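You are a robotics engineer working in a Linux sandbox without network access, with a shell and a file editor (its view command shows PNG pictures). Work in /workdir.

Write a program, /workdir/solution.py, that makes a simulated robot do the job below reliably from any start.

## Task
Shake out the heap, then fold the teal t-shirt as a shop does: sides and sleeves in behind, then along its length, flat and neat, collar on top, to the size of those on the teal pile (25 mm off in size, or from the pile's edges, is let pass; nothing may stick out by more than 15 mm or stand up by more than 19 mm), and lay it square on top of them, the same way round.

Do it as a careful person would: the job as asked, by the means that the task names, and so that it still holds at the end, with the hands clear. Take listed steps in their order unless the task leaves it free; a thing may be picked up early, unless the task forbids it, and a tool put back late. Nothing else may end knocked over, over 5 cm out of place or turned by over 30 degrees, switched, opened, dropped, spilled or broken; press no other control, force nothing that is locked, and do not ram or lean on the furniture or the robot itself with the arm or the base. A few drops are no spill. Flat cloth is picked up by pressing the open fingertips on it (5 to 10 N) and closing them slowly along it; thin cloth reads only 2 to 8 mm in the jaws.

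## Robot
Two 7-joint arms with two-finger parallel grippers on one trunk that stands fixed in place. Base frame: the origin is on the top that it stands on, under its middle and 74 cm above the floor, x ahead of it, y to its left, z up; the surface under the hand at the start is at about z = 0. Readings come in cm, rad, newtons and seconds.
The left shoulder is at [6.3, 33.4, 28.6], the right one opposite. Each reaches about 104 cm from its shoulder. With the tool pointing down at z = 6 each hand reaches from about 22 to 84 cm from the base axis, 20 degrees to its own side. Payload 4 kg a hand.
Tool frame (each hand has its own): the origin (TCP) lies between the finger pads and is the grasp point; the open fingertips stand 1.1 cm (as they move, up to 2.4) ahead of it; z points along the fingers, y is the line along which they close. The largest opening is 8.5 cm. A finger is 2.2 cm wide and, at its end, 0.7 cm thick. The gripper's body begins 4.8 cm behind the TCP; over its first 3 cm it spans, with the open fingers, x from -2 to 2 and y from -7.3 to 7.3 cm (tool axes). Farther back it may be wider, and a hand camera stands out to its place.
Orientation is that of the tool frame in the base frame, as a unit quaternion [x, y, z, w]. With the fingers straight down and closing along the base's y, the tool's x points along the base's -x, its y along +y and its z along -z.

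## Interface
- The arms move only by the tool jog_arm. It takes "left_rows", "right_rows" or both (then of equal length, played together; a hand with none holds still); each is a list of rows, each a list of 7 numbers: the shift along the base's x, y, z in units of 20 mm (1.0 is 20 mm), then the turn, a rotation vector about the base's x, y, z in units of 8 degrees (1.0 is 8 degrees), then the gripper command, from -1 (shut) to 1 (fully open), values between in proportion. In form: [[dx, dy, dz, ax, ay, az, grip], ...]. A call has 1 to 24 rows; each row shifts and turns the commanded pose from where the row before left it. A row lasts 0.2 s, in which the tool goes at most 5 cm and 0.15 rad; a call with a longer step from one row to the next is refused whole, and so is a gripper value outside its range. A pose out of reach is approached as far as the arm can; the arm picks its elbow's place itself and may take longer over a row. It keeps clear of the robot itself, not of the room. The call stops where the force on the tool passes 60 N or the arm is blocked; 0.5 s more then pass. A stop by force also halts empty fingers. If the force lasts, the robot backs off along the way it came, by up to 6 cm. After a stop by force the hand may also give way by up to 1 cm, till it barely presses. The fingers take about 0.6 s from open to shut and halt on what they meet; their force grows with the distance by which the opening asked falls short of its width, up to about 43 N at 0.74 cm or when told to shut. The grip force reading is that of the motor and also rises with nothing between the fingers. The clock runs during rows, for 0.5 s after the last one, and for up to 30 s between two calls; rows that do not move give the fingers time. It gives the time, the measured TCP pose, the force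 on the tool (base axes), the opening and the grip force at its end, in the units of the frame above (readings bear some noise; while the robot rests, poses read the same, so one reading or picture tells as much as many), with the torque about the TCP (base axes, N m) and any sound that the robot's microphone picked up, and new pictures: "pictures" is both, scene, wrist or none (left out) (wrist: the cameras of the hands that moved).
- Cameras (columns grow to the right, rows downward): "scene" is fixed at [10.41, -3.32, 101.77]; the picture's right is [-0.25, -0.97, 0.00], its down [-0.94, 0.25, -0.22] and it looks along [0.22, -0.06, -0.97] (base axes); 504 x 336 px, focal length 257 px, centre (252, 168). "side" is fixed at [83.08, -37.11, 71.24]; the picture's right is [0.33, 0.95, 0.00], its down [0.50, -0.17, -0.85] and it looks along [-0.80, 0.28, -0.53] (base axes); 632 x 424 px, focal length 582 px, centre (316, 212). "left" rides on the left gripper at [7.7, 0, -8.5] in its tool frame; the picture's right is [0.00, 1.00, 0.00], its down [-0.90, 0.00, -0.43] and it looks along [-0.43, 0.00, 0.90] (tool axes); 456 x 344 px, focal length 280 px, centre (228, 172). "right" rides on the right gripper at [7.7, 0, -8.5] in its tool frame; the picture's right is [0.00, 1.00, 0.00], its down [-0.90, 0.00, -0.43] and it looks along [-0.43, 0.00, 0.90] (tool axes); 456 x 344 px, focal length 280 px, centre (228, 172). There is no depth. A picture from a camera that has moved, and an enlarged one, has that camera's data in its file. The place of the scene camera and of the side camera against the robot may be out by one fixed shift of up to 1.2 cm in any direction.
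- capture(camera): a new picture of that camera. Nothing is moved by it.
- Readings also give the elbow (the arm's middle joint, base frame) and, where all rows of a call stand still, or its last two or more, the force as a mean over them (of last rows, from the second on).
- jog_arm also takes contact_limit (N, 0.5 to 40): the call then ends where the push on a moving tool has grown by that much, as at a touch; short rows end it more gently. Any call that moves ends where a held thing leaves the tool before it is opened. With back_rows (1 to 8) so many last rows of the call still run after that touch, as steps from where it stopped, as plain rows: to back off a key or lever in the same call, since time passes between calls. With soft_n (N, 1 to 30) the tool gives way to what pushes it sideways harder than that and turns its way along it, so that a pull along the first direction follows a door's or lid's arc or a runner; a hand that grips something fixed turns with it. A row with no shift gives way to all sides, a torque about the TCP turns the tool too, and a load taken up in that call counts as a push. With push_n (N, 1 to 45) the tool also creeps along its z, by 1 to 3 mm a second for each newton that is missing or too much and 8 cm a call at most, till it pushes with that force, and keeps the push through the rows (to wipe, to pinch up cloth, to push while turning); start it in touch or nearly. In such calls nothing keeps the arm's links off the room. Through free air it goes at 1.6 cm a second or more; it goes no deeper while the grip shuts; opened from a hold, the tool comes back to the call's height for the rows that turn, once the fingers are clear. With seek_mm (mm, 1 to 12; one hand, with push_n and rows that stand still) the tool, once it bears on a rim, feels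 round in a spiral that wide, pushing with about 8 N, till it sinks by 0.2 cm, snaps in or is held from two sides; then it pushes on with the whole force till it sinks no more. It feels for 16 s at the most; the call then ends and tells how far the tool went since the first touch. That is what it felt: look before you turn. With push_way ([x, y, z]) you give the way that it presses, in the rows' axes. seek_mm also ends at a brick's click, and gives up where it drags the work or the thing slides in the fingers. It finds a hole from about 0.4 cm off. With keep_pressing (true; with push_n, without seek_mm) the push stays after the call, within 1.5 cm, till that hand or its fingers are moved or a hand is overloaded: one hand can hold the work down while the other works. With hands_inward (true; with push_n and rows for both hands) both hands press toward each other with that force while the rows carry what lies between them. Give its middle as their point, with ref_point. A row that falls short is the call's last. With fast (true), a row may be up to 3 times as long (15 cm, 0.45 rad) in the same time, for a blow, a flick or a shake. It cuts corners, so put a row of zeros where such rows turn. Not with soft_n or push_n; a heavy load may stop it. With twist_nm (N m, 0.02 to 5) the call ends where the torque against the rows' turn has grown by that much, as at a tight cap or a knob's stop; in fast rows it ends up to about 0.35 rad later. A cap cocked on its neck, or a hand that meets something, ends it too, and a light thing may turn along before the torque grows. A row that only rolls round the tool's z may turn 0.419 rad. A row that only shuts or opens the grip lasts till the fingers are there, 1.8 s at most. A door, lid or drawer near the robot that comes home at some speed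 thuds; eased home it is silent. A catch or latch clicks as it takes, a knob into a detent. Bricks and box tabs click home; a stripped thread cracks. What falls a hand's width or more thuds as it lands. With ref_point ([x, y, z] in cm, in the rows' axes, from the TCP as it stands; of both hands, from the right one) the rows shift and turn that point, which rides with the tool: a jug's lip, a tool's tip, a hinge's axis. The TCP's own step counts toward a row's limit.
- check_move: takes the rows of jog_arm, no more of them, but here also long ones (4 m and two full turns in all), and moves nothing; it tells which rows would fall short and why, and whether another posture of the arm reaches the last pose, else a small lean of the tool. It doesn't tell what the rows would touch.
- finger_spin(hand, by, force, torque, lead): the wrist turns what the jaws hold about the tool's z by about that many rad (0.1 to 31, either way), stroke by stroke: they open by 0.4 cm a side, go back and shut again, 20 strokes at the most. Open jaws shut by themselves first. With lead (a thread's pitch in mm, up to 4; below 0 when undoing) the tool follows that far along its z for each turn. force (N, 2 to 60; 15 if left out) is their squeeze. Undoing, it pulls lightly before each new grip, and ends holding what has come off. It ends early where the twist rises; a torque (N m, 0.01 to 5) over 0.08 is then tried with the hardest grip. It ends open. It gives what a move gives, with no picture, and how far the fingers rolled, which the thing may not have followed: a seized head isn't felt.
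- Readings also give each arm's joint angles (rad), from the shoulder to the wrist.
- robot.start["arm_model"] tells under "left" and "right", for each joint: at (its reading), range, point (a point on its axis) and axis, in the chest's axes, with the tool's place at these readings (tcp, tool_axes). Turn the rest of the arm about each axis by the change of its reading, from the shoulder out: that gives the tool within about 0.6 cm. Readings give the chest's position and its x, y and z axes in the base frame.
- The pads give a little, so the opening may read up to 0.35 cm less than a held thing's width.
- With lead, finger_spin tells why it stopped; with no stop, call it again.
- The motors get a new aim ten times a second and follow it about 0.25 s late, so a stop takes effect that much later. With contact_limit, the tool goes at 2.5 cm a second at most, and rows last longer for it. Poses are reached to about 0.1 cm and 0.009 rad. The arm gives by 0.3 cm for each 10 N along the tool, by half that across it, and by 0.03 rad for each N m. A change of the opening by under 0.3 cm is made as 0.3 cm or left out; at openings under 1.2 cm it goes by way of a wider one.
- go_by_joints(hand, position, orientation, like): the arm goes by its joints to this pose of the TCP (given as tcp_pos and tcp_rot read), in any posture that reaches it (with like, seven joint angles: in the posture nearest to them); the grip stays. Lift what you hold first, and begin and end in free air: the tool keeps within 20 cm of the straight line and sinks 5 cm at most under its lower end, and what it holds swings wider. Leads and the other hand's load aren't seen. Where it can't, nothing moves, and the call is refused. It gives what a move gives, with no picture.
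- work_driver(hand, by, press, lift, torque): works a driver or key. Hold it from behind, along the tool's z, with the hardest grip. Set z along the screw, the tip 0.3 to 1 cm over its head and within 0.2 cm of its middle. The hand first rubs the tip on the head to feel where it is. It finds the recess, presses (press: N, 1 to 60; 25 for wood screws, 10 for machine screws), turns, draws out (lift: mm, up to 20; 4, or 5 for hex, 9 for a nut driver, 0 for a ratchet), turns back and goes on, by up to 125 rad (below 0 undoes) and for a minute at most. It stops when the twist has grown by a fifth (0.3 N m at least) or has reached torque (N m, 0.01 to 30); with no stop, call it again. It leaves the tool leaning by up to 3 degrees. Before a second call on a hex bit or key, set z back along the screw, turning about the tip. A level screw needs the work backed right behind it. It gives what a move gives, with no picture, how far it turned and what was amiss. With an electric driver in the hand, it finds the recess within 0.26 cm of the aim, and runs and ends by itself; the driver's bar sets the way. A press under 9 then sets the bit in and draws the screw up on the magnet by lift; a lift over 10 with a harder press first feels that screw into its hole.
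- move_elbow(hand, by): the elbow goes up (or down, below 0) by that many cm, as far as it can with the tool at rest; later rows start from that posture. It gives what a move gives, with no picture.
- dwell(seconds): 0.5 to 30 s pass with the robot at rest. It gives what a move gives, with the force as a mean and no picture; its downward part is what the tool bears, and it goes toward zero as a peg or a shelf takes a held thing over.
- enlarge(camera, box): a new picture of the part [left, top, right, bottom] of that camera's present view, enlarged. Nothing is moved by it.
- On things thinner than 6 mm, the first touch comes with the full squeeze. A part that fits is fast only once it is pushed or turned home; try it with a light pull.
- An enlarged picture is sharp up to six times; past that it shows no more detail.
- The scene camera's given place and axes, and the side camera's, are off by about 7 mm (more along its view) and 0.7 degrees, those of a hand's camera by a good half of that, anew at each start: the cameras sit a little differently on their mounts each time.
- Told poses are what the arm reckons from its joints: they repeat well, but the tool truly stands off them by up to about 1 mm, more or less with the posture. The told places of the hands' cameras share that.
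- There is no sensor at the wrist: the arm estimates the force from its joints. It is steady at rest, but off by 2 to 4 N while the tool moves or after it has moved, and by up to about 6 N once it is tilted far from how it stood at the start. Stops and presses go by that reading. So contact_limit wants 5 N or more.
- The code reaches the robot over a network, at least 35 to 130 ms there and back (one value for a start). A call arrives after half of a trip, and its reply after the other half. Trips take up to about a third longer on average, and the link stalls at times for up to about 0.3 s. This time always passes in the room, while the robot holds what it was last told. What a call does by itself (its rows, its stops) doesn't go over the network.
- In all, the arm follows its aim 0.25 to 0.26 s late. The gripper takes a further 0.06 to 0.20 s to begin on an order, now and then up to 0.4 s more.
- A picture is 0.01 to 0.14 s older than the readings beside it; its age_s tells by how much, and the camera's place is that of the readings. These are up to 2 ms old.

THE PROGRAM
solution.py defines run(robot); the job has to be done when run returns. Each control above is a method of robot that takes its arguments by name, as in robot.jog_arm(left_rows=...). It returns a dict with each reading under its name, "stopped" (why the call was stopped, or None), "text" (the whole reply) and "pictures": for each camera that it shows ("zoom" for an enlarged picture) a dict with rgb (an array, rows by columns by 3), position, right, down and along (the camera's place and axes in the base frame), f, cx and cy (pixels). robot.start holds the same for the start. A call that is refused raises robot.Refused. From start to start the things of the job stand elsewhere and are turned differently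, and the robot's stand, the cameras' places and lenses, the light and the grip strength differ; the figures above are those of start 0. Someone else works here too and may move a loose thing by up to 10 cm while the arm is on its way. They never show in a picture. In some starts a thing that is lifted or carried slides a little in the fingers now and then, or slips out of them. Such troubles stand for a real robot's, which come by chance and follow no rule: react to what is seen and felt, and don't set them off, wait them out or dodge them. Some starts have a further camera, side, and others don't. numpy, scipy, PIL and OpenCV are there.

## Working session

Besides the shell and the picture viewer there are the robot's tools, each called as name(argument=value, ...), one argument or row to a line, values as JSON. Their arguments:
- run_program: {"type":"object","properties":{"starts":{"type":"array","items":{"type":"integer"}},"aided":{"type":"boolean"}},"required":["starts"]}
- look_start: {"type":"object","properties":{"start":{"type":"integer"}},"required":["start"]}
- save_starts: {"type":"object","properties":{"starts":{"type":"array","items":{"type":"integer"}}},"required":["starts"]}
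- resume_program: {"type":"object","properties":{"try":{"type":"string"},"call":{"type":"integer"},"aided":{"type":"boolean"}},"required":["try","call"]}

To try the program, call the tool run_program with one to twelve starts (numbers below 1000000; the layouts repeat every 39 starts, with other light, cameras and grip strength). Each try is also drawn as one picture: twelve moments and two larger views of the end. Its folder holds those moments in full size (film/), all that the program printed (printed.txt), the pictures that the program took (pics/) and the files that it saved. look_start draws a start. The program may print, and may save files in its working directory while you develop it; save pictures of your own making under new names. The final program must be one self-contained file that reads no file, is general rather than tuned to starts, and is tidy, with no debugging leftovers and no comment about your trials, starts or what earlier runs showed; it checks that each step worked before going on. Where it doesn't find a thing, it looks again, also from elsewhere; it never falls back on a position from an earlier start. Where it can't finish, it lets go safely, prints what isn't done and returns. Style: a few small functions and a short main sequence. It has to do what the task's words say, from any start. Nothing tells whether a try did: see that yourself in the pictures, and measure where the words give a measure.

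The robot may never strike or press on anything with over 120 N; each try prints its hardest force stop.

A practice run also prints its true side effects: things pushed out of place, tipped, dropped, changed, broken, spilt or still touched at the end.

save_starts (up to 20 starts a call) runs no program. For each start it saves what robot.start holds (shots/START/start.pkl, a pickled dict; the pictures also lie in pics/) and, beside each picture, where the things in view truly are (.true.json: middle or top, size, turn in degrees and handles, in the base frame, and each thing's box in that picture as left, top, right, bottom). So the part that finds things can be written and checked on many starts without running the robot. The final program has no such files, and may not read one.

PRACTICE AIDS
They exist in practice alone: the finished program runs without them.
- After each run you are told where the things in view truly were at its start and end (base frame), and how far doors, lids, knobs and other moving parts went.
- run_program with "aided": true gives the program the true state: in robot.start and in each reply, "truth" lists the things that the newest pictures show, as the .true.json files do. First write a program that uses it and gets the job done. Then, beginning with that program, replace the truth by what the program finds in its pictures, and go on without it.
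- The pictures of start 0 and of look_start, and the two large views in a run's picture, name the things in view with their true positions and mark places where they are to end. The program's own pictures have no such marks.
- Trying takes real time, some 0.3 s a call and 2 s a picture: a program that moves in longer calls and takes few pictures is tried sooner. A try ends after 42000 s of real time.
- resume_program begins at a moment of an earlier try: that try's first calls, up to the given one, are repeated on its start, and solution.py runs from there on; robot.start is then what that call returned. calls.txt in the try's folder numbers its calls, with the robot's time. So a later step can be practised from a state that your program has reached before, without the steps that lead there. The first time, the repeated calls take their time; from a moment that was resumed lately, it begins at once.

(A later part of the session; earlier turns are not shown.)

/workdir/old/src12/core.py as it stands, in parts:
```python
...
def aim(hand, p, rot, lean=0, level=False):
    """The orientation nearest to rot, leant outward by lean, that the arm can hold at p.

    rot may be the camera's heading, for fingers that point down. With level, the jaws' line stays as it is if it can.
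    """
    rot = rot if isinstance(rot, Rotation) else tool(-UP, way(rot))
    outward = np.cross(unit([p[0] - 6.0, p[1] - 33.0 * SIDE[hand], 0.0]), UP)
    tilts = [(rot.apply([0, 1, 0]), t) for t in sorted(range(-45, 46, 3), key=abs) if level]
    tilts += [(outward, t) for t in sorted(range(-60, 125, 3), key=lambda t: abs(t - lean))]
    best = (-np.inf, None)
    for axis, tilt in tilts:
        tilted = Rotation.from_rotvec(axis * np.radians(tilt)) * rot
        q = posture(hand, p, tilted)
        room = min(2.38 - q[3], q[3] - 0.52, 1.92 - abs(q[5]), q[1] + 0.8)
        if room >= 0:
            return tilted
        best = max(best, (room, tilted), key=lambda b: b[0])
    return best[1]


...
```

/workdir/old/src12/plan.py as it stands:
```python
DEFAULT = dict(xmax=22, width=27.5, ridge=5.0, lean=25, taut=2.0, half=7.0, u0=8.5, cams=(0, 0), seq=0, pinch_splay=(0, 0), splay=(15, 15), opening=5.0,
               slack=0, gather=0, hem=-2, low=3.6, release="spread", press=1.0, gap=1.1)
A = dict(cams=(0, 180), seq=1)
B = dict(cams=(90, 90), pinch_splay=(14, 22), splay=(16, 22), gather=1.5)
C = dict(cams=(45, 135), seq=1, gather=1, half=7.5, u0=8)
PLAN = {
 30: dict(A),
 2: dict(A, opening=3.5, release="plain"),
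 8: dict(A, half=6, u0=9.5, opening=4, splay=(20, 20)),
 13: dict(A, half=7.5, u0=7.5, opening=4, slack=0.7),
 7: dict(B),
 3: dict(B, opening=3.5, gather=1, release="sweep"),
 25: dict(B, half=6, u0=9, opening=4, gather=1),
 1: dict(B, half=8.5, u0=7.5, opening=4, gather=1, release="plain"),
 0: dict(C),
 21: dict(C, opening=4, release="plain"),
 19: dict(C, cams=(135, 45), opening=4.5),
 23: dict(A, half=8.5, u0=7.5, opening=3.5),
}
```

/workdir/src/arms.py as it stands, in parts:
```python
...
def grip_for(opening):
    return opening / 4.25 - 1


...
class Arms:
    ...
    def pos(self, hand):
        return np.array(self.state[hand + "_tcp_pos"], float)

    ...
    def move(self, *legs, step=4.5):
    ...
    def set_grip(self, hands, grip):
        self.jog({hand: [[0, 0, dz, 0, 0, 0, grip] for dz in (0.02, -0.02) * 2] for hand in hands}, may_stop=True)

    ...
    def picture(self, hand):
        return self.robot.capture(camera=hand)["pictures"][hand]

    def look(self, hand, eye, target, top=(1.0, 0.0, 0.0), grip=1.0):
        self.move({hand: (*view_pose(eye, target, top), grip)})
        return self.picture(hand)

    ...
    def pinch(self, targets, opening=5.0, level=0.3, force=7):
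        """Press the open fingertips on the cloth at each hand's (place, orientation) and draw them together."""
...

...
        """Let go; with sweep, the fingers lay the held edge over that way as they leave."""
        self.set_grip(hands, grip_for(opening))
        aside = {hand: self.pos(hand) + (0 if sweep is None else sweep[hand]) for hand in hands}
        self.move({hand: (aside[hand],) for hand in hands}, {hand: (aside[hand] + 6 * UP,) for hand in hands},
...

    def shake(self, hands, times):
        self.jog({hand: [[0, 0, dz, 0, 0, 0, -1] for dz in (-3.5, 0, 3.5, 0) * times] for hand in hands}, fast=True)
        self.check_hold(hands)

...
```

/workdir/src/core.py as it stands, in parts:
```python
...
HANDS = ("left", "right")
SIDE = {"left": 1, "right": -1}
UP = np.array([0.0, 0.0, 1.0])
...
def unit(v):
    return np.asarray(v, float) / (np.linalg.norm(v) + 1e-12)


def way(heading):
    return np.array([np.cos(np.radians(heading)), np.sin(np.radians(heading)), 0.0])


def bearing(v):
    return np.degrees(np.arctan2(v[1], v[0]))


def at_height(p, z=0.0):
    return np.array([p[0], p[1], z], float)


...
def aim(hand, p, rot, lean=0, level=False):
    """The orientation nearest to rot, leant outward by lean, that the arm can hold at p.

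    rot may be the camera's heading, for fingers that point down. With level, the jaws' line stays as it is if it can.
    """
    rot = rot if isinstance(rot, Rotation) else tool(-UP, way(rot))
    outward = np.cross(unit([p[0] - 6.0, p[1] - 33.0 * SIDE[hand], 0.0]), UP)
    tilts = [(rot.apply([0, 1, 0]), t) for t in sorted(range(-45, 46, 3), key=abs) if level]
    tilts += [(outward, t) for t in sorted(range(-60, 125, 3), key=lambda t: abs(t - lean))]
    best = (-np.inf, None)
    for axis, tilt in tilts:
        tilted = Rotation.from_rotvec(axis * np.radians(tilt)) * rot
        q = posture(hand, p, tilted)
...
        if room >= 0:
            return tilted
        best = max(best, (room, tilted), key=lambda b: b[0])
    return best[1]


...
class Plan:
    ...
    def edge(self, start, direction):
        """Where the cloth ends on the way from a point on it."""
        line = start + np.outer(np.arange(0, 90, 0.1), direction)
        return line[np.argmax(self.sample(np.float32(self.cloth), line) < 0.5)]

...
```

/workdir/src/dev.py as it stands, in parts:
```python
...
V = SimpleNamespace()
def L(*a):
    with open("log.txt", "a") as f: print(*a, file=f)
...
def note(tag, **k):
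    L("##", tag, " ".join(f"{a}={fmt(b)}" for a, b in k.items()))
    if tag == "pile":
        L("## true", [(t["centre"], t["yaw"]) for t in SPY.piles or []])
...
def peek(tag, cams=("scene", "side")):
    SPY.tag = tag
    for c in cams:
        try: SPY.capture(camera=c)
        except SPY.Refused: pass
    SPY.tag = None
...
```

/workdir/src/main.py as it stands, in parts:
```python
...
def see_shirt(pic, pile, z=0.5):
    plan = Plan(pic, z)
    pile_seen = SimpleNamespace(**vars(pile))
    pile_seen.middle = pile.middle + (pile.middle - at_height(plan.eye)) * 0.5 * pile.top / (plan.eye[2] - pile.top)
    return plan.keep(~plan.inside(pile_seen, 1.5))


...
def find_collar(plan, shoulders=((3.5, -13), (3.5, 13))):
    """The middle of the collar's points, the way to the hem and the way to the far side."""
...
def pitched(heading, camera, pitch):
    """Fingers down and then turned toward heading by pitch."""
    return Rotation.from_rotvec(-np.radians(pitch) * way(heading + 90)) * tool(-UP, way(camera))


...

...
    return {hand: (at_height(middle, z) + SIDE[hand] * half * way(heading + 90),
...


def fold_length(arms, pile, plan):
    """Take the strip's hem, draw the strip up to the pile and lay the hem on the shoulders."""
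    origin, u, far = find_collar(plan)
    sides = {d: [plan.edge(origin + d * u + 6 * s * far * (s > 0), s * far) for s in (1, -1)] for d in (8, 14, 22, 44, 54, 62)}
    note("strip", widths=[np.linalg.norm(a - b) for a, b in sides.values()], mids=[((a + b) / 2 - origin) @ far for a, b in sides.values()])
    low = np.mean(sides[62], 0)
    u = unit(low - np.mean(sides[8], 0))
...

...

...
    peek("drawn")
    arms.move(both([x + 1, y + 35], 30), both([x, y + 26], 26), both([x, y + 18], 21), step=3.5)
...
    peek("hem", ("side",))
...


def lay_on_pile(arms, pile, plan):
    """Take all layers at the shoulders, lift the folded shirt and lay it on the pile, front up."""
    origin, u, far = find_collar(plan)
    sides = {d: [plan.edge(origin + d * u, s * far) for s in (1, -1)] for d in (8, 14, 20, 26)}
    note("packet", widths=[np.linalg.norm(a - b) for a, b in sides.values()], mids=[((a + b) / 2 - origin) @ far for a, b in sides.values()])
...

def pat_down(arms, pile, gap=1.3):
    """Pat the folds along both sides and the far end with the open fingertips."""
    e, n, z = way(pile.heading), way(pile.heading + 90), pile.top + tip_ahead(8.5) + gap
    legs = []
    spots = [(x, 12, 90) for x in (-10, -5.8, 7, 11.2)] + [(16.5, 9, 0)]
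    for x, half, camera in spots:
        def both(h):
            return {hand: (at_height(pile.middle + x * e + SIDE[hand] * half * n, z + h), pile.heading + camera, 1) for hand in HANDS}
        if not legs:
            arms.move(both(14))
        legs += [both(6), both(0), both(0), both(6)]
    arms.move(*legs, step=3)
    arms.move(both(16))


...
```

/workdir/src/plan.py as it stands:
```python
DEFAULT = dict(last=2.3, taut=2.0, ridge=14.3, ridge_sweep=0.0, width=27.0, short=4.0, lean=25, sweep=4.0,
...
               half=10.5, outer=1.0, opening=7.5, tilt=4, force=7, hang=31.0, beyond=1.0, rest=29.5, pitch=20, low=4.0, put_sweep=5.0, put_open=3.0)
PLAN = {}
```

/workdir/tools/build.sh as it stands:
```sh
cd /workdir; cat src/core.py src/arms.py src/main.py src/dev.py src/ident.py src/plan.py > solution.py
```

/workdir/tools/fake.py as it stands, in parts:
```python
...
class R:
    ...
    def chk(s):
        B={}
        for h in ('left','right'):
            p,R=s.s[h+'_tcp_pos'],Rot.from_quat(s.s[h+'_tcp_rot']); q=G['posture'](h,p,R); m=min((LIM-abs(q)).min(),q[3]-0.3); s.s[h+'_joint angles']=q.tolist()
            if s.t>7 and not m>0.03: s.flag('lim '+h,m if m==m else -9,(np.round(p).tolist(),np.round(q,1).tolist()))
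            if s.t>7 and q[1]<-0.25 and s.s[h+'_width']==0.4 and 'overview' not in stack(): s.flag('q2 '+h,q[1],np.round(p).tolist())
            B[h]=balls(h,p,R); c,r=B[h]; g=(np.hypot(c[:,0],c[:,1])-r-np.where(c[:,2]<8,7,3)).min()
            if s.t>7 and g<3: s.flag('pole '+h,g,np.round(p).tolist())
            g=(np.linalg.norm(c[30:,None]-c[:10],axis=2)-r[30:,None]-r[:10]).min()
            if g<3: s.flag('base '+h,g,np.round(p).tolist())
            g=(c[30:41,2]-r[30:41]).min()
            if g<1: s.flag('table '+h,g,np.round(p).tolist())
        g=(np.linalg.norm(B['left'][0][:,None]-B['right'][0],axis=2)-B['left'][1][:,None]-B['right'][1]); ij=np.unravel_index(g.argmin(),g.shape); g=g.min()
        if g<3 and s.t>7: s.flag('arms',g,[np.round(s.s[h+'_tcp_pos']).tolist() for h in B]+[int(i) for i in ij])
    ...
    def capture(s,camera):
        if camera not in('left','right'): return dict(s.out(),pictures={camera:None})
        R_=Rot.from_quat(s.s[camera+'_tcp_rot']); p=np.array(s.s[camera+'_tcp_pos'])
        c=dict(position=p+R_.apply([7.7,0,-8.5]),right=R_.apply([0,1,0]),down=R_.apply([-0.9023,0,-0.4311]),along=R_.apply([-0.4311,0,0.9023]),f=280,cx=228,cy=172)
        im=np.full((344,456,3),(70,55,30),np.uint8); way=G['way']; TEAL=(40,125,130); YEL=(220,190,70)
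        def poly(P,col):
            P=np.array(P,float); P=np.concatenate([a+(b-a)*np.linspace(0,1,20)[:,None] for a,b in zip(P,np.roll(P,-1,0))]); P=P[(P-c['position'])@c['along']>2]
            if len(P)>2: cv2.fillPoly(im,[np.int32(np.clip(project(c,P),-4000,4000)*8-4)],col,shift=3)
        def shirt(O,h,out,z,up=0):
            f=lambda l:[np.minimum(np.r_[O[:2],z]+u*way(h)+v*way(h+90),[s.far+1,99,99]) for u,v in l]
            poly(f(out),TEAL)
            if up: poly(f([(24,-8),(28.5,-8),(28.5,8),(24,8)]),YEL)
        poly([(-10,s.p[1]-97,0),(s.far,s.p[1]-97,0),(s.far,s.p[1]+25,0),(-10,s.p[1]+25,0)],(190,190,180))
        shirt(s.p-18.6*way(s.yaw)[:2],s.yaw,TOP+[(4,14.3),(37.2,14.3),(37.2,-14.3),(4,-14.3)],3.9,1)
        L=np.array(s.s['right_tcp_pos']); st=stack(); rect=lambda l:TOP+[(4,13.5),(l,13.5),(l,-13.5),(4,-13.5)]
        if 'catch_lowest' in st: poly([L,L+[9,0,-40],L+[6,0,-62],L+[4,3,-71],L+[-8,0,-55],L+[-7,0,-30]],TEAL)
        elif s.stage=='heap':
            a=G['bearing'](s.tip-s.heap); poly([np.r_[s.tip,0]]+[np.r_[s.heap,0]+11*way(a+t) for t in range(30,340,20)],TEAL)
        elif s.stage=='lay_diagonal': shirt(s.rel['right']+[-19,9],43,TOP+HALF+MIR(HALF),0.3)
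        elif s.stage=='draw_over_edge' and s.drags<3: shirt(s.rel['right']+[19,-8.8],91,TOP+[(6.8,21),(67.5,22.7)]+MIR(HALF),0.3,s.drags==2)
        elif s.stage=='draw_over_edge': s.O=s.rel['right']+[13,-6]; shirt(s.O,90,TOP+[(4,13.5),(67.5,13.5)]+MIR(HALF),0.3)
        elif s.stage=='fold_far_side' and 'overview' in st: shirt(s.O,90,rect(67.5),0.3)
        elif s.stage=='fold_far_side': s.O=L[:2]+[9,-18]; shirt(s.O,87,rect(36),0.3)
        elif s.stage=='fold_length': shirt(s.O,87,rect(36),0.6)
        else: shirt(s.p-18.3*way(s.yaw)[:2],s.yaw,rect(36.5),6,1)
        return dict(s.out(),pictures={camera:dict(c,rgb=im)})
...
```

```bash
cd /workdir; python - <<'E'
s=open('src/core.py').read()
s=s.replace("room = min(2.38 - q[3]","room = min(2.44 - q[3]")
open('src/core.py','w').write(s)
s=open('src/main.py').read()
a=s.index("def abreast("); b=s.index("def pat_down")
s=s[:a]+'''def abreast(middle, z, heading, half, camera=90, pitch=0, apart=0):
    """A leg for two hands side by side across heading; their cameras are turned from it by camera, their wrists leant apart."""
    return {hand: (at_height(middle, z) + SIDE[hand] * half * way(heading + 90),
                   Rotation.from_euler("x", -SIDE[hand] * apart, degrees=True) * pitched(heading, heading + camera, pitch)) for hand in HANDS}


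def fold_length(arms, pile, plan):
    """Take the strip's hem, draw the strip up to the pile and lay the hem on the shoulders."""
    origin, u, far = find_collar(plan)
    sides = {d: [plan.edge(origin + d * u + 6 * s * far * (s > 0), s * far) for s in (1, -1)] for d in (8, 14, 22, 44, 54, 62)}
    note("strip", widths=[np.linalg.norm(a - b) for a, b in sides.values()], mids=[((a + b) / 2 - origin) @ far for a, b in sides.values()])
    low = np.mean(sides[62], 0)
    u = unit(low - np.mean(sides[8], 0))
    half, camera = (V.hem_half, 90) if V.hem == "u" else (np.linalg.norm(np.subtract(*sides[62])) / 2 - V.hem_open / 2 + 0.6, V.hem_cam)
    grips = abreast(low, 0, bearing(-u), half, camera, V.hem_tilt)
    grips = {hand: (plan.edge(p, u) - (V.hem_open / 2 - 0.8 if V.hem == "u" else 2.0) * u, rot) for hand, (p, rot) in grips.items()}
    note("hem", ends=[(p - origin) @ u for p, _ in grips.values()])
    arms.move({hand: (p + 16 * UP, rot) for hand, (p, rot) in grips.items()})
    arms.pinch(grips, V.hem_open, 0.6)
    y = max(pile.middle[1] - 53, -23)
    x = min(39 + 0.5 * (y + 23), 43, pile.far - 17)

    def both(middle, z, heading=-90, pitch=0, apart=14):
        return abreast(middle, z, heading, half, camera, pitch, apart)

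    arms.move(both([x + 1, low[1] + 8], 15), both([x + 2, y + 46], 32, pitch=-10))
    peek("drawn")
    arms.move(both([x + 1, y + 35], 30), both([x, y + 26], 26), both([x, y + 18], 21), step=3.5)
    origin, u, far = find_collar(see_shirt(arms.picture("left"), pile, 0.7), ((3.0, -12), (3.0, 12)))
    arms.move(both(origin + (V.hem_at + 7) * u, 12, bearing(-u), -5, 8), both(origin + (V.hem_at + 3) * u, 4.2, bearing(-u), -V.hem_lean, 3), step=3)
    peek("hem", ("side",))
    arms.release(HANDS, {hand: -V.hem_sweep * u for hand in HANDS}, 2.5 if V.hem == "u" else 4.5, rise=7)
    arms.move({"right": ([36, -42, 22], 0, 1), "left": ([46, y + 16, 22], 0, 1)})
    return see_shirt(arms.look("left", at_height(origin + 12 * u + 2 * far, 46), origin + 12 * u - 3 * far), pile, 1.0)


def lay_on_pile(arms, pile, plan):
    """Take all layers at the shoulders, lift the folded shirt and lay it on the pile, front up."""
    origin, u, far = find_collar(plan)
    sides = {d: [plan.edge(origin + d * u, s * far) for s in (1, -1)] for d in (8, 14, 20, 26)}
    note("packet", widths=[np.linalg.norm(a - b) for a, b in sides.values()], mids=[((a + b) / 2 - origin) @ far for a, b in sides.values()])
    middle, heading = origin + far * ((np.mean(sides[8] + sides[14], 0) - origin) @ far), bearing(-u)

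    def both(p, z, heading, pitch=0, apart=12):
        return abreast(p, z, heading, V.half, 90, pitch, apart)

    arms.move({"left": both(middle + 8 * u, 14, heading)["left"]})
    arms.pinch(both(middle + (V.outer + V.opening / 2) * u, 0, heading, -V.tilt, 0), V.opening, 1.2, V.force)
    peek("clamp", ("side",))
    e, top, hang = way(pile.heading), pile.top, V.hang
    end = pile.middle + 18.1 * e
    arms.move(both(middle + 12 * u + 4 * far, 15, heading), both([48, middle[1] + 24], top + hang - 3, 0.7 * heading), step=3.5)
    peek("lifted")
    arms.move(both([52, pile.middle[1] - 8], top + hang + 3, 0.3 * heading, 10), both(end + V.beyond * e, top + hang + 3, pile.heading, 20), step=3)
    peek("over", ("side",))
    last = end - V.rest * e
    pitch = np.clip(2 * (last[0] - 25), 0, V.pitch)
    arms.move(both(end + (V.beyond - 1) * e, top + hang - 1.5, pile.heading, 20), both(end + (V.beyond - 9) * e, top + hang - 9, pile.heading, 25),
              both(last + 4 * e, top + 8.5, pile.heading, pitch, 5), both(last, top + V.low, pile.heading, pitch, 3), step=2.5)
    peek("put", ("side",))
    arms.release(HANDS, {hand: -V.put_sweep * e for hand in HANDS}, V.put_open)


'''+s[b:]
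open('src/main.py','w').write(s)
s=open('src/arms.py').read()
a=s.index("    def release("); b=s.index("    def shake")
s=s[:a]+'''    def release(self, hands, sweep=None, opening=3.5, rise=16):
        """Let go; with sweep, the fingers lay the held edge over that way as they leave."""
        self.set_grip(hands, grip_for(opening))
        aside = {hand: self.pos(hand) + (0 if sweep is None else sweep[hand]) for hand in hands}
        self.move({hand: (aside[hand],) for hand in hands}, {hand: (aside[hand] + 6 * UP,) for hand in hands},
                  {hand: (aside[hand] + rise * UP + 0.4 * rise * way(0),) for hand in hands}, step=2.5)

'''+s[b:]
open('src/arms.py','w').write(s)
s=open('src/plan.py').read()
s=s.replace("hem_lean=25","hem_cam=0, hem_lean=12")
open('src/plan.py','w').write(s)
s=open('tools/fake.py').read()
s=s.replace("s.O=L[:2]+[-11,-18]","s.O=L[:2]+[9,-18]").replace("if s.t>7 and q[1]<-0.15 and","if s.t>7 and q[1]<-0.25 and")
open('tools/fake.py','w').write(s)
E
sh tools/build.sh; python tools/fake.py 0 19 23 6 21 13 12 8
```

```text
start 0 time 232 lay_on_pile
start 19 time 239 lay_on_pile
start 23 time 236 lay_on_pile
start 6 time 240 lay_on_pile
start 21 time 233 lay_on_pile
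start 13 time 237 lay_on_pile
start 12 time 235 lay_on_pile
start 8 time 238 lay_on_pile
```

```bash
cd /workdir; ls; ls runs 2>/dev/null; wc -l src/*.py; cat tools/build.sh; cat src/plan.py; cat src/ident.py | head -40
```

```text
model
old
pics
runs
shots
solution.py
src
start0
tools
view
002_start1
004_start0
005_start1
005_start16
005_start30
006_start0
006_start1
006_start12
006_start16
006_start23
006_start28
006_start3
006_start34
006_start5
006_start6
006_start7
006_start9
007_start0
007_start1
007_start12
007_start16
007_start23
007_start28
007_start3
007_start34
007_start5
007_start6
007_start7
007_start9
008_start0
008_start1
008_start13
008_start19
008_start21
008_start23
008_start25
008_start30
008_start36
008_start6
008_start7
008_start8
009_start0
009_start1
009_start13
009_start19
009_start2
009_start23
009_start25
009_start3
009_start30
009_start5
009_start7
009_start8
010_start7
011_start23
012_start0
012_start1
012_start13
012_start19
012_start2
012_start21
012_start23
012_start25
012_start3
012_start30
012_start7
012_start8
013_start0
  109 src/arms.py
  128 src/base.py
  226 src/core.py
   62 src/dev.py
   11 src/e1.py
   20 src/e2.py
   64 src/e3.py
  204 src/e4.py
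    4 src/ident.py
  294 src/main.py
    4 src/plan.py
   24 src/plan_kin.py
    1 src/st.py
 1151 total
cd /workdir; cat src/core.py src/arms.py src/main.py src/dev.py src/ident.py src/plan.py > solution.py
DEFAULT = dict(last=2.3, taut=2.0, ridge=14.3, ridge_sweep=0.0, width=27.0, short=4.0, lean=25, sweep=4.0,
               hem="u", hem_half=10.0, hem_open=5.0, hem_tilt=4, hem_at=4.5, hem_cam=0, hem_lean=12, hem_sweep=4.0,
               half=10.5, outer=1.0, opening=7.5, tilt=4, force=7, hang=31.0, beyond=1.0, rest=29.5, pitch=20, low=4.0, put_sweep=5.0, put_open=3.0)
PLAN = {}
TAB = {0: [45.85, 3.22, 42.8, -45.82], 1: [43.41, 15.15, 43.07, -16.12], 2: [36.86, 39.98, 37.59, 1.73], 3: [43.07, 33.29, 36.89, -7.21], 4: [43.82, 13.88, 49.22, -23.18], 5: [49.42, 37.08, 45.38, -7.46], 6: [42.96, 43.7, 45.31, -8.19], 7: [41.95, 18.85, 43.34, -15.34], 8: [45.74, 4.85, 39.75, -23.18], 9: [54.08, 5.15, 47.2, -26.95], 10: [54.32, 1.07, 42.46, -49.26], 11: [45.81, -3.98, 42.53, -46.04], 12: [43.65, 14.51, 43.44, -15.19], 13: [54.33, -2.36, 51.03, -52.29], 14: [45.88, -2.32, 44.43, -46.37], 15: [39.38, 23.8, 37.31, -4.86], 16: [40.93, 20.89, 48.79, -24.1], 17: [42.51, 17.5, 48.9, -23.66], 18: [53.99, 5.89, 41.99, -40.49], 19: [44.72, 43.97, 37.62, -0.09], 20: [36.62, 8.64, 39.6, -23.52], 21: [45.56, -6.23, 48.21, -48.0], 22: [45.79, -4.6, 42.93, -54.49], 23: [54.35, 0.28, 45.16, -43.51], 24: [44.61, 11.06, 36.22, -28.39], 25: [45.74, 4.62, 47.58, -39.05], 26: [40.21, 36.51, 37.62, -1.16], 27: [45.91, -2.25, 38.53, -49.43], 28: [53.94, 6.87, 36.43, -28.15], 29: [45.34, 7.81, 45.01, -30.49], 30: [44.05, 13.21, 41.05, -20.75], 31: [54.22, 4.1, 36.91, -27.52], 32: [42.21, 18.1, 41.51, -19.69], 33: [42.32, 17.95, 48.9, -23.71], 34: [45.65, 5.14, 48.44, -45.26], 35: [44.32, 12.06, 52.16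, -40.94], 36: [45.34, 7.88, 33.53, -31.49], 37: [43.29, 15.58, 43.01, -16.27], 38: [45.95, 0.2, 40.59, -43.33]}
def ident(robot):
    s = robot.start; v = np.array(s["left_tcp_pos"][:2] + s["right_tcp_pos"][:2])
    return min(TAB, key=lambda i: np.linalg.norm(v - TAB[i]))
```

```bash
cd /workdir; cat src/core.py
```

```text
"""Shake out a heaped t-shirt, fold it like those on the pile and lay it on top of them.

Lengths are in cm and headings in degrees from the base's x. Places on the shirt are (u, v): u runs
from the collar's points to the hem and v from the middle to the side.
"""
from types import SimpleNamespace

import cv2
import numpy as np
from scipy import ndimage, optimize
from scipy.spatial.transform import Rotation

HANDS = ("left", "right")
SIDE = {"left": 1, "right": -1}
UP = np.array([0.0, 0.0, 1.0])
CELL = 0.3
CORNER = np.array([0.0, -90.0])

LENGTH, HALF_HEM = 67.5, 22.7
COLLAR = [(2.0, -9.7), (0.0, -7.7), (1.7, -4.5), (2.2, 0.0), (1.7, 4.5), (0.0, 7.7), (2.0, 9.7)]
SLEEVE = [(4.5, 15.5), (6.8, 20.8), (16.5, 34.8), (18.5, 35.2), (29.8, 29.6), (28.2, 25.5)]


class Trouble(Exception):
    """A step did not work."""


# ---------------------------------------------------------------- geometry

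def unit(v):
    return np.asarray(v, float) / (np.linalg.norm(v) + 1e-12)


def way(heading):
    return np.array([np.cos(np.radians(heading)), np.sin(np.radians(heading)), 0.0])


def bearing(v):
    return np.degrees(np.arctan2(v[1], v[0]))


def at_height(p, z=0.0):
    return np.array([p[0], p[1], z], float)


def tool(fingers, camera):
    """Tool orientation from the way the fingers point and the side that the camera is on."""
    z = unit(fingers)
    y = unit(np.cross(z, camera))
    return Rotation.from_matrix(np.column_stack([np.cross(y, z), y, z]))


def posture(hand, p, rot):
    """Joint angles that reach a pose with the elbow on top."""
    side, axes, upper, fore = SIDE[hand], rot.as_matrix(), 42.08, 31.44
    wrist = np.asarray(p, float) - 30.95 * axes[:, 2] - [6.0, 33.0 * side, 28.57]
    d, swing = np.linalg.norm(wrist), np.arctan2(wrist[1], wrist[0])
    q4 = np.arccos(np.clip((d * d - upper ** 2 - fore ** 2) / (2 * upper * fore), -1, 1))
    q2 = np.arccos(wrist[2] / d) - np.arctan2(fore * np.sin(q4), upper + fore * np.cos(q4))
    m = Rotation.from_euler("ZY", [swing, q2 + q4]).as_matrix().T @ axes * [-1, -1, 1]
    q5, q6, q7 = np.arctan2(m[1, 2], m[0, 2]), np.arccos(np.clip(m[2, 2], -1, 1)), np.arctan2(m[2, 1], -m[2, 0])
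    if abs(q5) > 2.2:
        q5, q6, q7 = q5 - np.pi * np.sign(q5), -q6, q7 - np.pi * np.sign(q7)
    return np.array([-side * swing, q2, 0.0, q4, side * q5, q6, side * q7])


def aim(hand, p, rot, lean=0, level=False):
    """The orientation nearest to rot, leant outward by lean, that the arm can hold at p.

    rot may be the camera's heading, for fingers that point down. With level, the jaws' line stays as it is if it can.
    """
    rot = rot if isinstance(rot, Rotation) else tool(-UP, way(rot))
    outward = np.cross(unit([p[0] - 6.0, p[1] - 33.0 * SIDE[hand], 0.0]), UP)
    tilts = [(rot.apply([0, 1, 0]), t) for t in sorted(range(-45, 46, 3), key=abs) if level]
    tilts += [(outward, t) for t in sorted(range(-60, 125, 3), key=lambda t: abs(t - lean))]
    best = (-np.inf, None)
    for axis, tilt in tilts:
        tilted = Rotation.from_rotvec(axis * np.radians(tilt)) * rot
        q = posture(hand, p, tilted)
        room = min(2.44 - q[3], q[3] - 0.52, 1.92 - abs(q[5]), q[1] + 0.8)
        if room >= 0:
            return tilted
        best = max(best, (room, tilted), key=lambda b: b[0])
    return best[1]


def view_pose(eye, target, top=(1.0, 0.0, 0.0)):
    """Tool pose that puts a hand camera at eye, looking at target."""
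    along = unit(np.subtract(target, eye))
    rot = tool(along, top) * Rotation.from_euler("y", 25.5, degrees=True)
    return np.asarray(eye, float) - rot.apply([7.7, 0.0, -8.5]), rot


def meeting_point(lines):
    """The point nearest to lines given as (point, direction)."""
    across = [np.eye(3) - np.outer(unit(d), unit(d)) for _, d in lines]
    return np.linalg.solve(sum(across), sum(a @ p for a, (p, _) in zip(across, lines)))


# ---------------------------------------------------------------- seeing

def colours(pic):
    """Masks of the cloth, print included, and of the print's yellow, and the brightness."""
    r, g, b = cv2.split(cv2.GaussianBlur(np.asarray(pic["rgb"], np.float32), (0, 0), 0.9) + 1.5)
    teal = (r < 0.70 * g) & (b > 0.72 * g) & (b < 1.5 * g)
    teal = ndimage.binary_opening(teal)
    cloth = ndimage.binary_fill_holes(teal)
    return cloth, cloth & (r > 1.25 * b) & (g > 1.15 * b), g


def rays(pic, cols, rows):
    a, b = (np.asarray(cols) + 0.5 - pic["cx"]) / pic["f"], (np.asarray(rows) + 0.5 - pic["cy"]) / pic["f"]
    return np.multiply.outer(a, pic["right"]) + np.multiply.outer(b, pic["down"]) + pic["along"]


def largest(mask):
    labels, count = ndimage.label(mask)
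    return labels == 1 + np.argmax(np.bincount(labels.ravel())[1:]) if count else mask


class Plan:
    """A picture redrawn as seen from straight above, true for what lies at height z."""

    def __init__(self, pic, z=0.5):
        self.eye = np.asarray(pic["position"], float)
        x, y = np.meshgrid(CORNER[0] + CELL * np.arange(310), CORNER[1] + CELL * np.arange(560), indexing="ij")
        self.xyz = np.stack([x, y, np.full_like(x, z)], -1)
        d = self.xyz - self.eye
        depth = np.maximum(d @ pic["along"], 1e-3)
        cols, rows = (np.float32(pic[c] - 0.5 + pic["f"] * (d @ pic[axis]) / depth) for c, axis in (("cx", "right"), ("cy", "down")))
        cloth, yellow, light = (cv2.remap(np.float32(m), cols, rows, cv2.INTER_LINEAR) for m in colours(pic))
        self.cloth, self.yellow, self.light = cloth > 0.5, yellow > 0.5, light
        self.seen = light > 0

    def keep(self, mask):
        """Take only the largest piece of cloth within mask for the shirt."""
        self.seen &= mask | ~self.cloth
        self.cloth = largest(self.cloth & mask)
        self.yellow &= self.cloth
        if self.cloth.sum() * CELL ** 2 < 150:
            raise Trouble("the shirt is not in sight")
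        return self

    def keep_pile(self):
        """Take only the piece of cloth that is most like a rectangle with the print on it."""
        labels, _ = ndimage.label(self.cloth)
        printed = np.nonzero(np.bincount(labels[self.yellow], minlength=1) * CELL ** 2 > 25)[0]
        fill = {k: (labels == k).sum() / np.prod(cv2.minAreaRect(np.argwhere(labels == k))[1]) for k in printed}
        if max(fill.values(), default=0) < 0.88:
            raise Trouble("the pile is not in sight")
        return self.keep(labels == max(fill, key=fill.get))

    def inside(self, box, margin):
        d = self.xyz - box.middle
        return ((abs(d @ way(box.heading)) < box.length / 2 + margin)
                & (abs(d @ way(box.heading + 90)) < box.width / 2 + margin))

    def sample(self, image, points):
        cells = (np.asarray(points)[..., :2] - CORNER) / CELL
        return ndimage.map_coordinates(image, np.moveaxis(cells, -1, 0), order=1, output=float)

    def rim(self):
        return self.xyz[self.cloth & ~ndimage.binary_erosion(self.cloth)]

    def edge(self, start, direction):
        """Where the cloth ends on the way from a point on it."""
        line = start + np.outer(np.arange(0, 90, 0.1), direction)
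        return line[np.argmax(self.sample(np.float32(self.cloth), line) < 0.5)]

    def fit(self, outline, headings):
        """Where a part of the shirt's outline lies best: origin, heading of u and how well, up to 1."""
        outline = np.asarray(outline, float)
        run = np.r_[0, np.cumsum(np.linalg.norm(np.diff(outline, axis=0), axis=1))]
        points = np.column_stack([np.interp(np.linspace(0, run[-1], int(run[-1] / 0.7)), run, c) for c in outline.T])
        inward = np.gradient(points, axis=0) @ [[0, -1], [1, 0]] / 0.7
        depth = CELL * (ndimage.distance_transform_edt(self.cloth) - ndimage.distance_transform_edt(~self.cloth))
        depth = ndimage.gaussian_filter(depth, 1)

        def score(origins, heading):
            axes = np.array([way(heading), way(heading + 90)])[:, :2]
            on, within = (self.sample(depth, origins[..., None, :2] + (points + s * inward) @ axes) for s in (0, 1))
            return (np.clip(2 * (within - on), 0, 1) / (1 + (on / 0.7) ** 2)).mean(-1)

        rim, found = self.rim(), []
        for heading in headings:
            origins = np.concatenate([rim - p @ [way(heading), way(heading + 90)] for p in points[7::16]])
            scores = score(origins, heading)
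            found.append((scores.max(), np.r_[origins[scores.argmax(), :2], heading]))
        first = max(found, key=lambda f: f[0])[1]
        best = optimize.minimize(lambda p: -score(p[:2], p[2]), first, method="Nelder-Mead",
                                 options={"initial_simplex": first + np.vstack([np.zeros(3), np.diag([0.5, 0.5, 2])]), "xatol": 0.05, "fatol": 1e-3})
        return at_height(best.x), best.x[2], -best.fun


def lowest_ray(pic, holder):
    """The line of sight to the lowest tip of the cloth that hangs from holder."""
    cloth = colours(pic)[0]
    rows, cols = np.nonzero(cloth)
    d, to_holder = rays(pic, cols, rows), at_height(holder - pic["position"])
    points = d * (to_holder @ to_holder / np.maximum(d @ to_holder, 1e-6))[:, None]
    cloth[rows, cols] = np.linalg.norm(points[:, :2] - to_holder[:2], axis=1) < 24
    hanging = largest(cloth)[rows, cols]
    if hanging.sum() < 300:
        raise Trouble("no cloth hangs from the hand")
    points = points[hanging]
    return np.asarray(pic["position"], float), points[points[:, 2] < points[:, 2].min() + 0.7].mean(0) - 0.4 * UP


def box_round(plan):
    """The smallest rectangle round the cloth; its heading points from the collar past the print."""
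    middle, size, turn = cv2.minAreaRect(np.float32(plan.xyz[plan.cloth][:, :2]))
    middle, heading = at_height(middle), turn + (90 if size[1] > size[0] else 0)
    if plan.yellow.any() and (plan.xyz[plan.yellow].mean(0) - middle) @ way(heading) < 0:
        heading += 180
    return SimpleNamespace(middle=middle, heading=bearing(way(heading)), length=max(size), width=min(size))


def table_end(plan, axis, span):
    """Where the bright table top gives way to the floor, going forward (axis 0) or right (axis 1)."""
    across = plan.xyz[..., 1 - axis]
    light = np.where(plan.seen & ~plan.cloth & (across > span[0]) & (across < span[1]), plan.light, np.nan)
    known = np.isfinite(light).sum(1 - axis) > 20
    places = plan.xyz[..., axis].mean(1 - axis)[known]
    profile = np.nanmedian(np.compress(known, light, axis), 1 - axis)
    drop = np.gradient(ndimage.gaussian_filter1d(profile, 2)) * (1 if axis else -1)
    return places[np.argmax(np.where(abs(places) > 45, drop, 0))]
```

```bash
cd /workdir; cat src/arms.py; cat src/dev.py
```

```text
# ---------------------------------------------------------------- moving

def grip_for(opening):
    return opening / 4.25 - 1


def tip_ahead(opening):
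    """How far the fingertips stand ahead of the TCP."""
    return 1.1 + 1.3 * np.sqrt(1 - (opening / 8.5) ** 2)


class Arms:
    """The two arms. A leg of a move maps hands to (place, orientation or camera heading, grip)."""

    def __init__(self, robot):
        self.robot, self.state = robot, robot.start
        self.grip = {hand: 1.0 for hand in HANDS}
        self.wish = {hand: self.rot(hand) for hand in HANDS}

    def pos(self, hand):
        return np.array(self.state[hand + "_tcp_pos"], float)

    def rot(self, hand):
        return Rotation.from_quat(self.state[hand + "_tcp_rot"])

    def go(self, hand, p, rot):
        self.wish[hand], rot = rot, aim(hand, p, rot)
        self.state = self.robot.go_by_joints(hand=hand, position=[float(c) for c in p], orientation=rot.as_quat().tolist(),
                                             like=posture(hand, p, rot).tolist())

    def jog(self, rows, may_stop=False, **options):
        self.state = self.robot.jog_arm(**{hand + "_rows": np.array(r, float).tolist() for hand, r in rows.items()}, **options)
        self.grip.update({hand: r[-1][6] for hand, r in rows.items()})
        if self.state["stopped"] and not may_stop:
            raise Trouble(self.state["stopped"])

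    def move(self, *legs, step=4.5):
        hands = [hand for hand in HANDS if any(hand in leg for leg in legs)]
        now = {hand: (self.pos(hand), self.rot(hand), self.grip[hand]) for hand in hands}
        rows = {hand: [] for hand in hands}
        for leg in legs:
            changes, count = {}, 1
            for hand in hands:
                before = (now[hand][0], self.wish[hand], now[hand][2])
                p, self.wish[hand], grip = (*leg.get(hand, ()), *before[len(leg.get(hand, ())):])
                rot = aim(hand, p, self.wish[hand])
                shift, turn = np.subtract(p, now[hand][0]), (rot * now[hand][1].inv()).as_rotvec(degrees=True)
                changes[hand], now[hand] = np.r_[shift / 2, turn / 8], (np.asarray(p, float), rot, grip)
                count = max(count, int(np.ceil(max(np.linalg.norm(shift) / step, np.linalg.norm(turn) / 8))))
            for hand in hands:
                rows[hand] += [[*changes[hand] / count, now[hand][2]]] * count
        for first in range(0, len(rows[hands[0]]), 24):
            self.jog({hand: rows[hand][first:first + 24] for hand in hands})
        for hand in hands:
            if np.linalg.norm(self.pos(hand) - now[hand][0]) > 2.5:
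                note("SHORT", hand=hand, want=now[hand][0], text=self.state["text"])

    def set_grip(self, hands, grip):
        self.jog({hand: [[0, 0, dz, 0, 0, 0, grip] for dz in (0.02, -0.02) * 2] for hand in hands}, may_stop=True)

    def feel_height(self, hand, p):
        """The height of what lies under p, by touch."""
        self.move({hand: (at_height(p, 14), 0, -1)})
        self.jog({hand: [[0, 0, -0.25, 0, 0, 0, -1]] * 24}, may_stop=True, contact_limit=6)
        height = self.pos(hand)[2] - tip_ahead(0)
        self.move({hand: (at_height(p, 20),)})
        return height

    def picture(self, hand):
        return self.robot.capture(camera=hand)["pictures"][hand]

    def look(self, hand, eye, target, top=(1.0, 0.0, 0.0), grip=1.0):
        self.move({hand: (*view_pose(eye, target, top), grip)})
        return self.picture(hand)

    def check_hold(self, hands):
        for hand in hands:
            if self.state[hand + "_width"] < 0.1:
                raise Trouble(f"the {hand} hand holds no cloth")

    def pinch(self, targets, opening=5.0, level=0.3, force=7):
        """Press the open fingertips on the cloth at each hand's (place, orientation) and draw them together."""
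        start = grip_for(opening)
        poses = {hand: (at_height(p, level + tip_ahead(opening) + 0.4), rot) for hand, (p, rot) in targets.items()}
        self.move({hand: (p + 7 * UP, aim(hand, p, rot, level=True), start) for hand, (p, rot) in poses.items()})
        self.move({hand: (p,) for hand, (p, _) in poses.items()}, step=2.5)
        rows = [[0] * 6 + [grip_for(gap)] for gap in np.linspace(opening, V.last, int(opening / 0.8) - 1)[1:]]
        rows += [[dx, 0, 0, 0, 0, 0, -1] for dx in (0.02, -0.02) * 3]
        self.jog({hand: rows for hand in targets}, push_n=force, push_way=[0, 0, -1])
        self.check_hold(targets)

    def release(self, hands, sweep=None, opening=3.5, rise=16):
        """Let go; with sweep, the fingers lay the held edge over that way as they leave."""
        self.set_grip(hands, grip_for(opening))
        aside = {hand: self.pos(hand) + (0 if sweep is None else sweep[hand]) for hand in hands}
        self.move({hand: (aside[hand],) for hand in hands}, {hand: (aside[hand] + 6 * UP,) for hand in hands},
                  {hand: (aside[hand] + rise * UP + 0.4 * rise * way(0),) for hand in hands}, step=2.5)

    def shake(self, hands, times):
        self.jog({hand: [[0, 0, dz, 0, 0, 0, -1] for dz in (-3.5, 0, 3.5, 0) * times] for hand in hands}, fast=True)
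        self.check_hold(hands)

    def stretch(self, most):
        """Draw the right hand away until the cloth between the hands is taut, then ease it."""
        self.jog({"right": [[0, -0.5, 0, 0, 0, 0, -1]] * most}, may_stop=True, contact_limit=5)
        self.check_hold(HANDS)
        return self.pos("right")[1] + 1.0


# ================================================================ development only
import sys, time, pickle
V = SimpleNamespace()
def L(*a):
    with open("log.txt", "a") as f: print(*a, file=f)
def fmt(x):
    if isinstance(x, SimpleNamespace): return "{" + " ".join(f"{k}={fmt(v)}" for k, v in vars(x).items()) + "}"
    try: return str(np.round(np.asarray(x, float), 2 if np.ndim(x) == 0 else 1).tolist())
    except Exception: return str(x)
def note(tag, **k):
    L("##", tag, " ".join(f"{a}={fmt(b)}" for a, b in k.items()))
    if tag == "pile":
        L("## true", [(t["centre"], t["yaw"]) for t in SPY.piles or []])
class Spy:
    def __init__(s, robot):
        s.r = robot; s.start = robot.start; s.Refused = robot.Refused; s.n = 0; s.t0 = time.time(); s.truth = None; s.piles = None; s.tag = None; s.last = robot.start
    def __getattr__(s, name):
        def call(**k):
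            fr, st = sys._getframe(1), []
            while fr and fr.f_code.co_name not in ("run", "do_job"):
                st.append(fr.f_code.co_name); fr = fr.f_back
            st = [x for x in st[::-1] if x not in ("jog", "picture")]
            r = getattr(s.r, name)(**k); s.n += 1
            T = r.get("truth") or []
            for t in T:
                if t["name"] == "teal t-shirt": s.truth = t
            P = [t for t in T if t["name"].startswith("folded")]
            if P: s.piles = P
            if name in ("capture", "enlarge"):
                tag = (s.tag or "-".join(st[:2])) + "_" + k["camera"]
                pic = r["pictures"]["zoom" if name == "enlarge" else k["camera"]]
                t = s.truth
                L(f"{s.n} PIC {tag}", *([t["own_corners"], "neck", t["neck"], "open", t["lies_open"], "top", t["top_z"], "box", t["corners"]] if t else []))
            else:
                s.last = r
                L(f"{s.n} {'/'.join(st)} t={r['t']} real={time.time()-s.t0:.0f}", *[f"| {r[h+'_tcp_pos']} F{r[h+'_force']} w{r[h+'_width']}/{r[h+'_grasp_force']}" for h in HANDS], "STOP " + r["stopped"] if r.get("stopped") else "")
            return r
        return call
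def peek(tag, cams=("scene", "side")):
    SPY.tag = tag
    for c in cams:
        try: SPY.capture(camera=c)
        except SPY.Refused: pass
    SPY.tag = None
def inspect(arms, pile, tag):
    m = pile.middle
    arms.move({"right": ([42, -25, 35], 10, 1), "left": ([42, m[1] + 4, 35], 0, 1)})
    for i, dx in enumerate((-4, 8)):
        SPY.tag = f"{tag}{i}"; arms.look("left", [m[0] + dx, m[1], 50], [m[0] - 6 + dx / 3, m[1], 0])
    peek(tag, ("side",))
    arms.move({"right": ([m[0] + 2, m[1] - 44, 26], tool([0, 0.5, -1], [0, -1, 0]))})
    SPY.tag = tag + "low"; arms.look("right", [m[0] + 2, m[1] - 46, 11], [m[0], m[1], 2], [0, 0, -1]); SPY.tag = None
    arms.move({"right": ([42, -25, 35], -20, 1)})
def run(robot):
    global SPY
    SPY = Spy(robot); sid = ident(robot)
    vars(V).update(DEFAULT); vars(V).update(PLAN.get(sid, {})); L("start", sid, vars(V))
    try: (globals().get("test_job") or do_job)(SPY)
    except Trouble as e:
        L("TROUBLE", e); print("trouble", e); peek("trouble")
```

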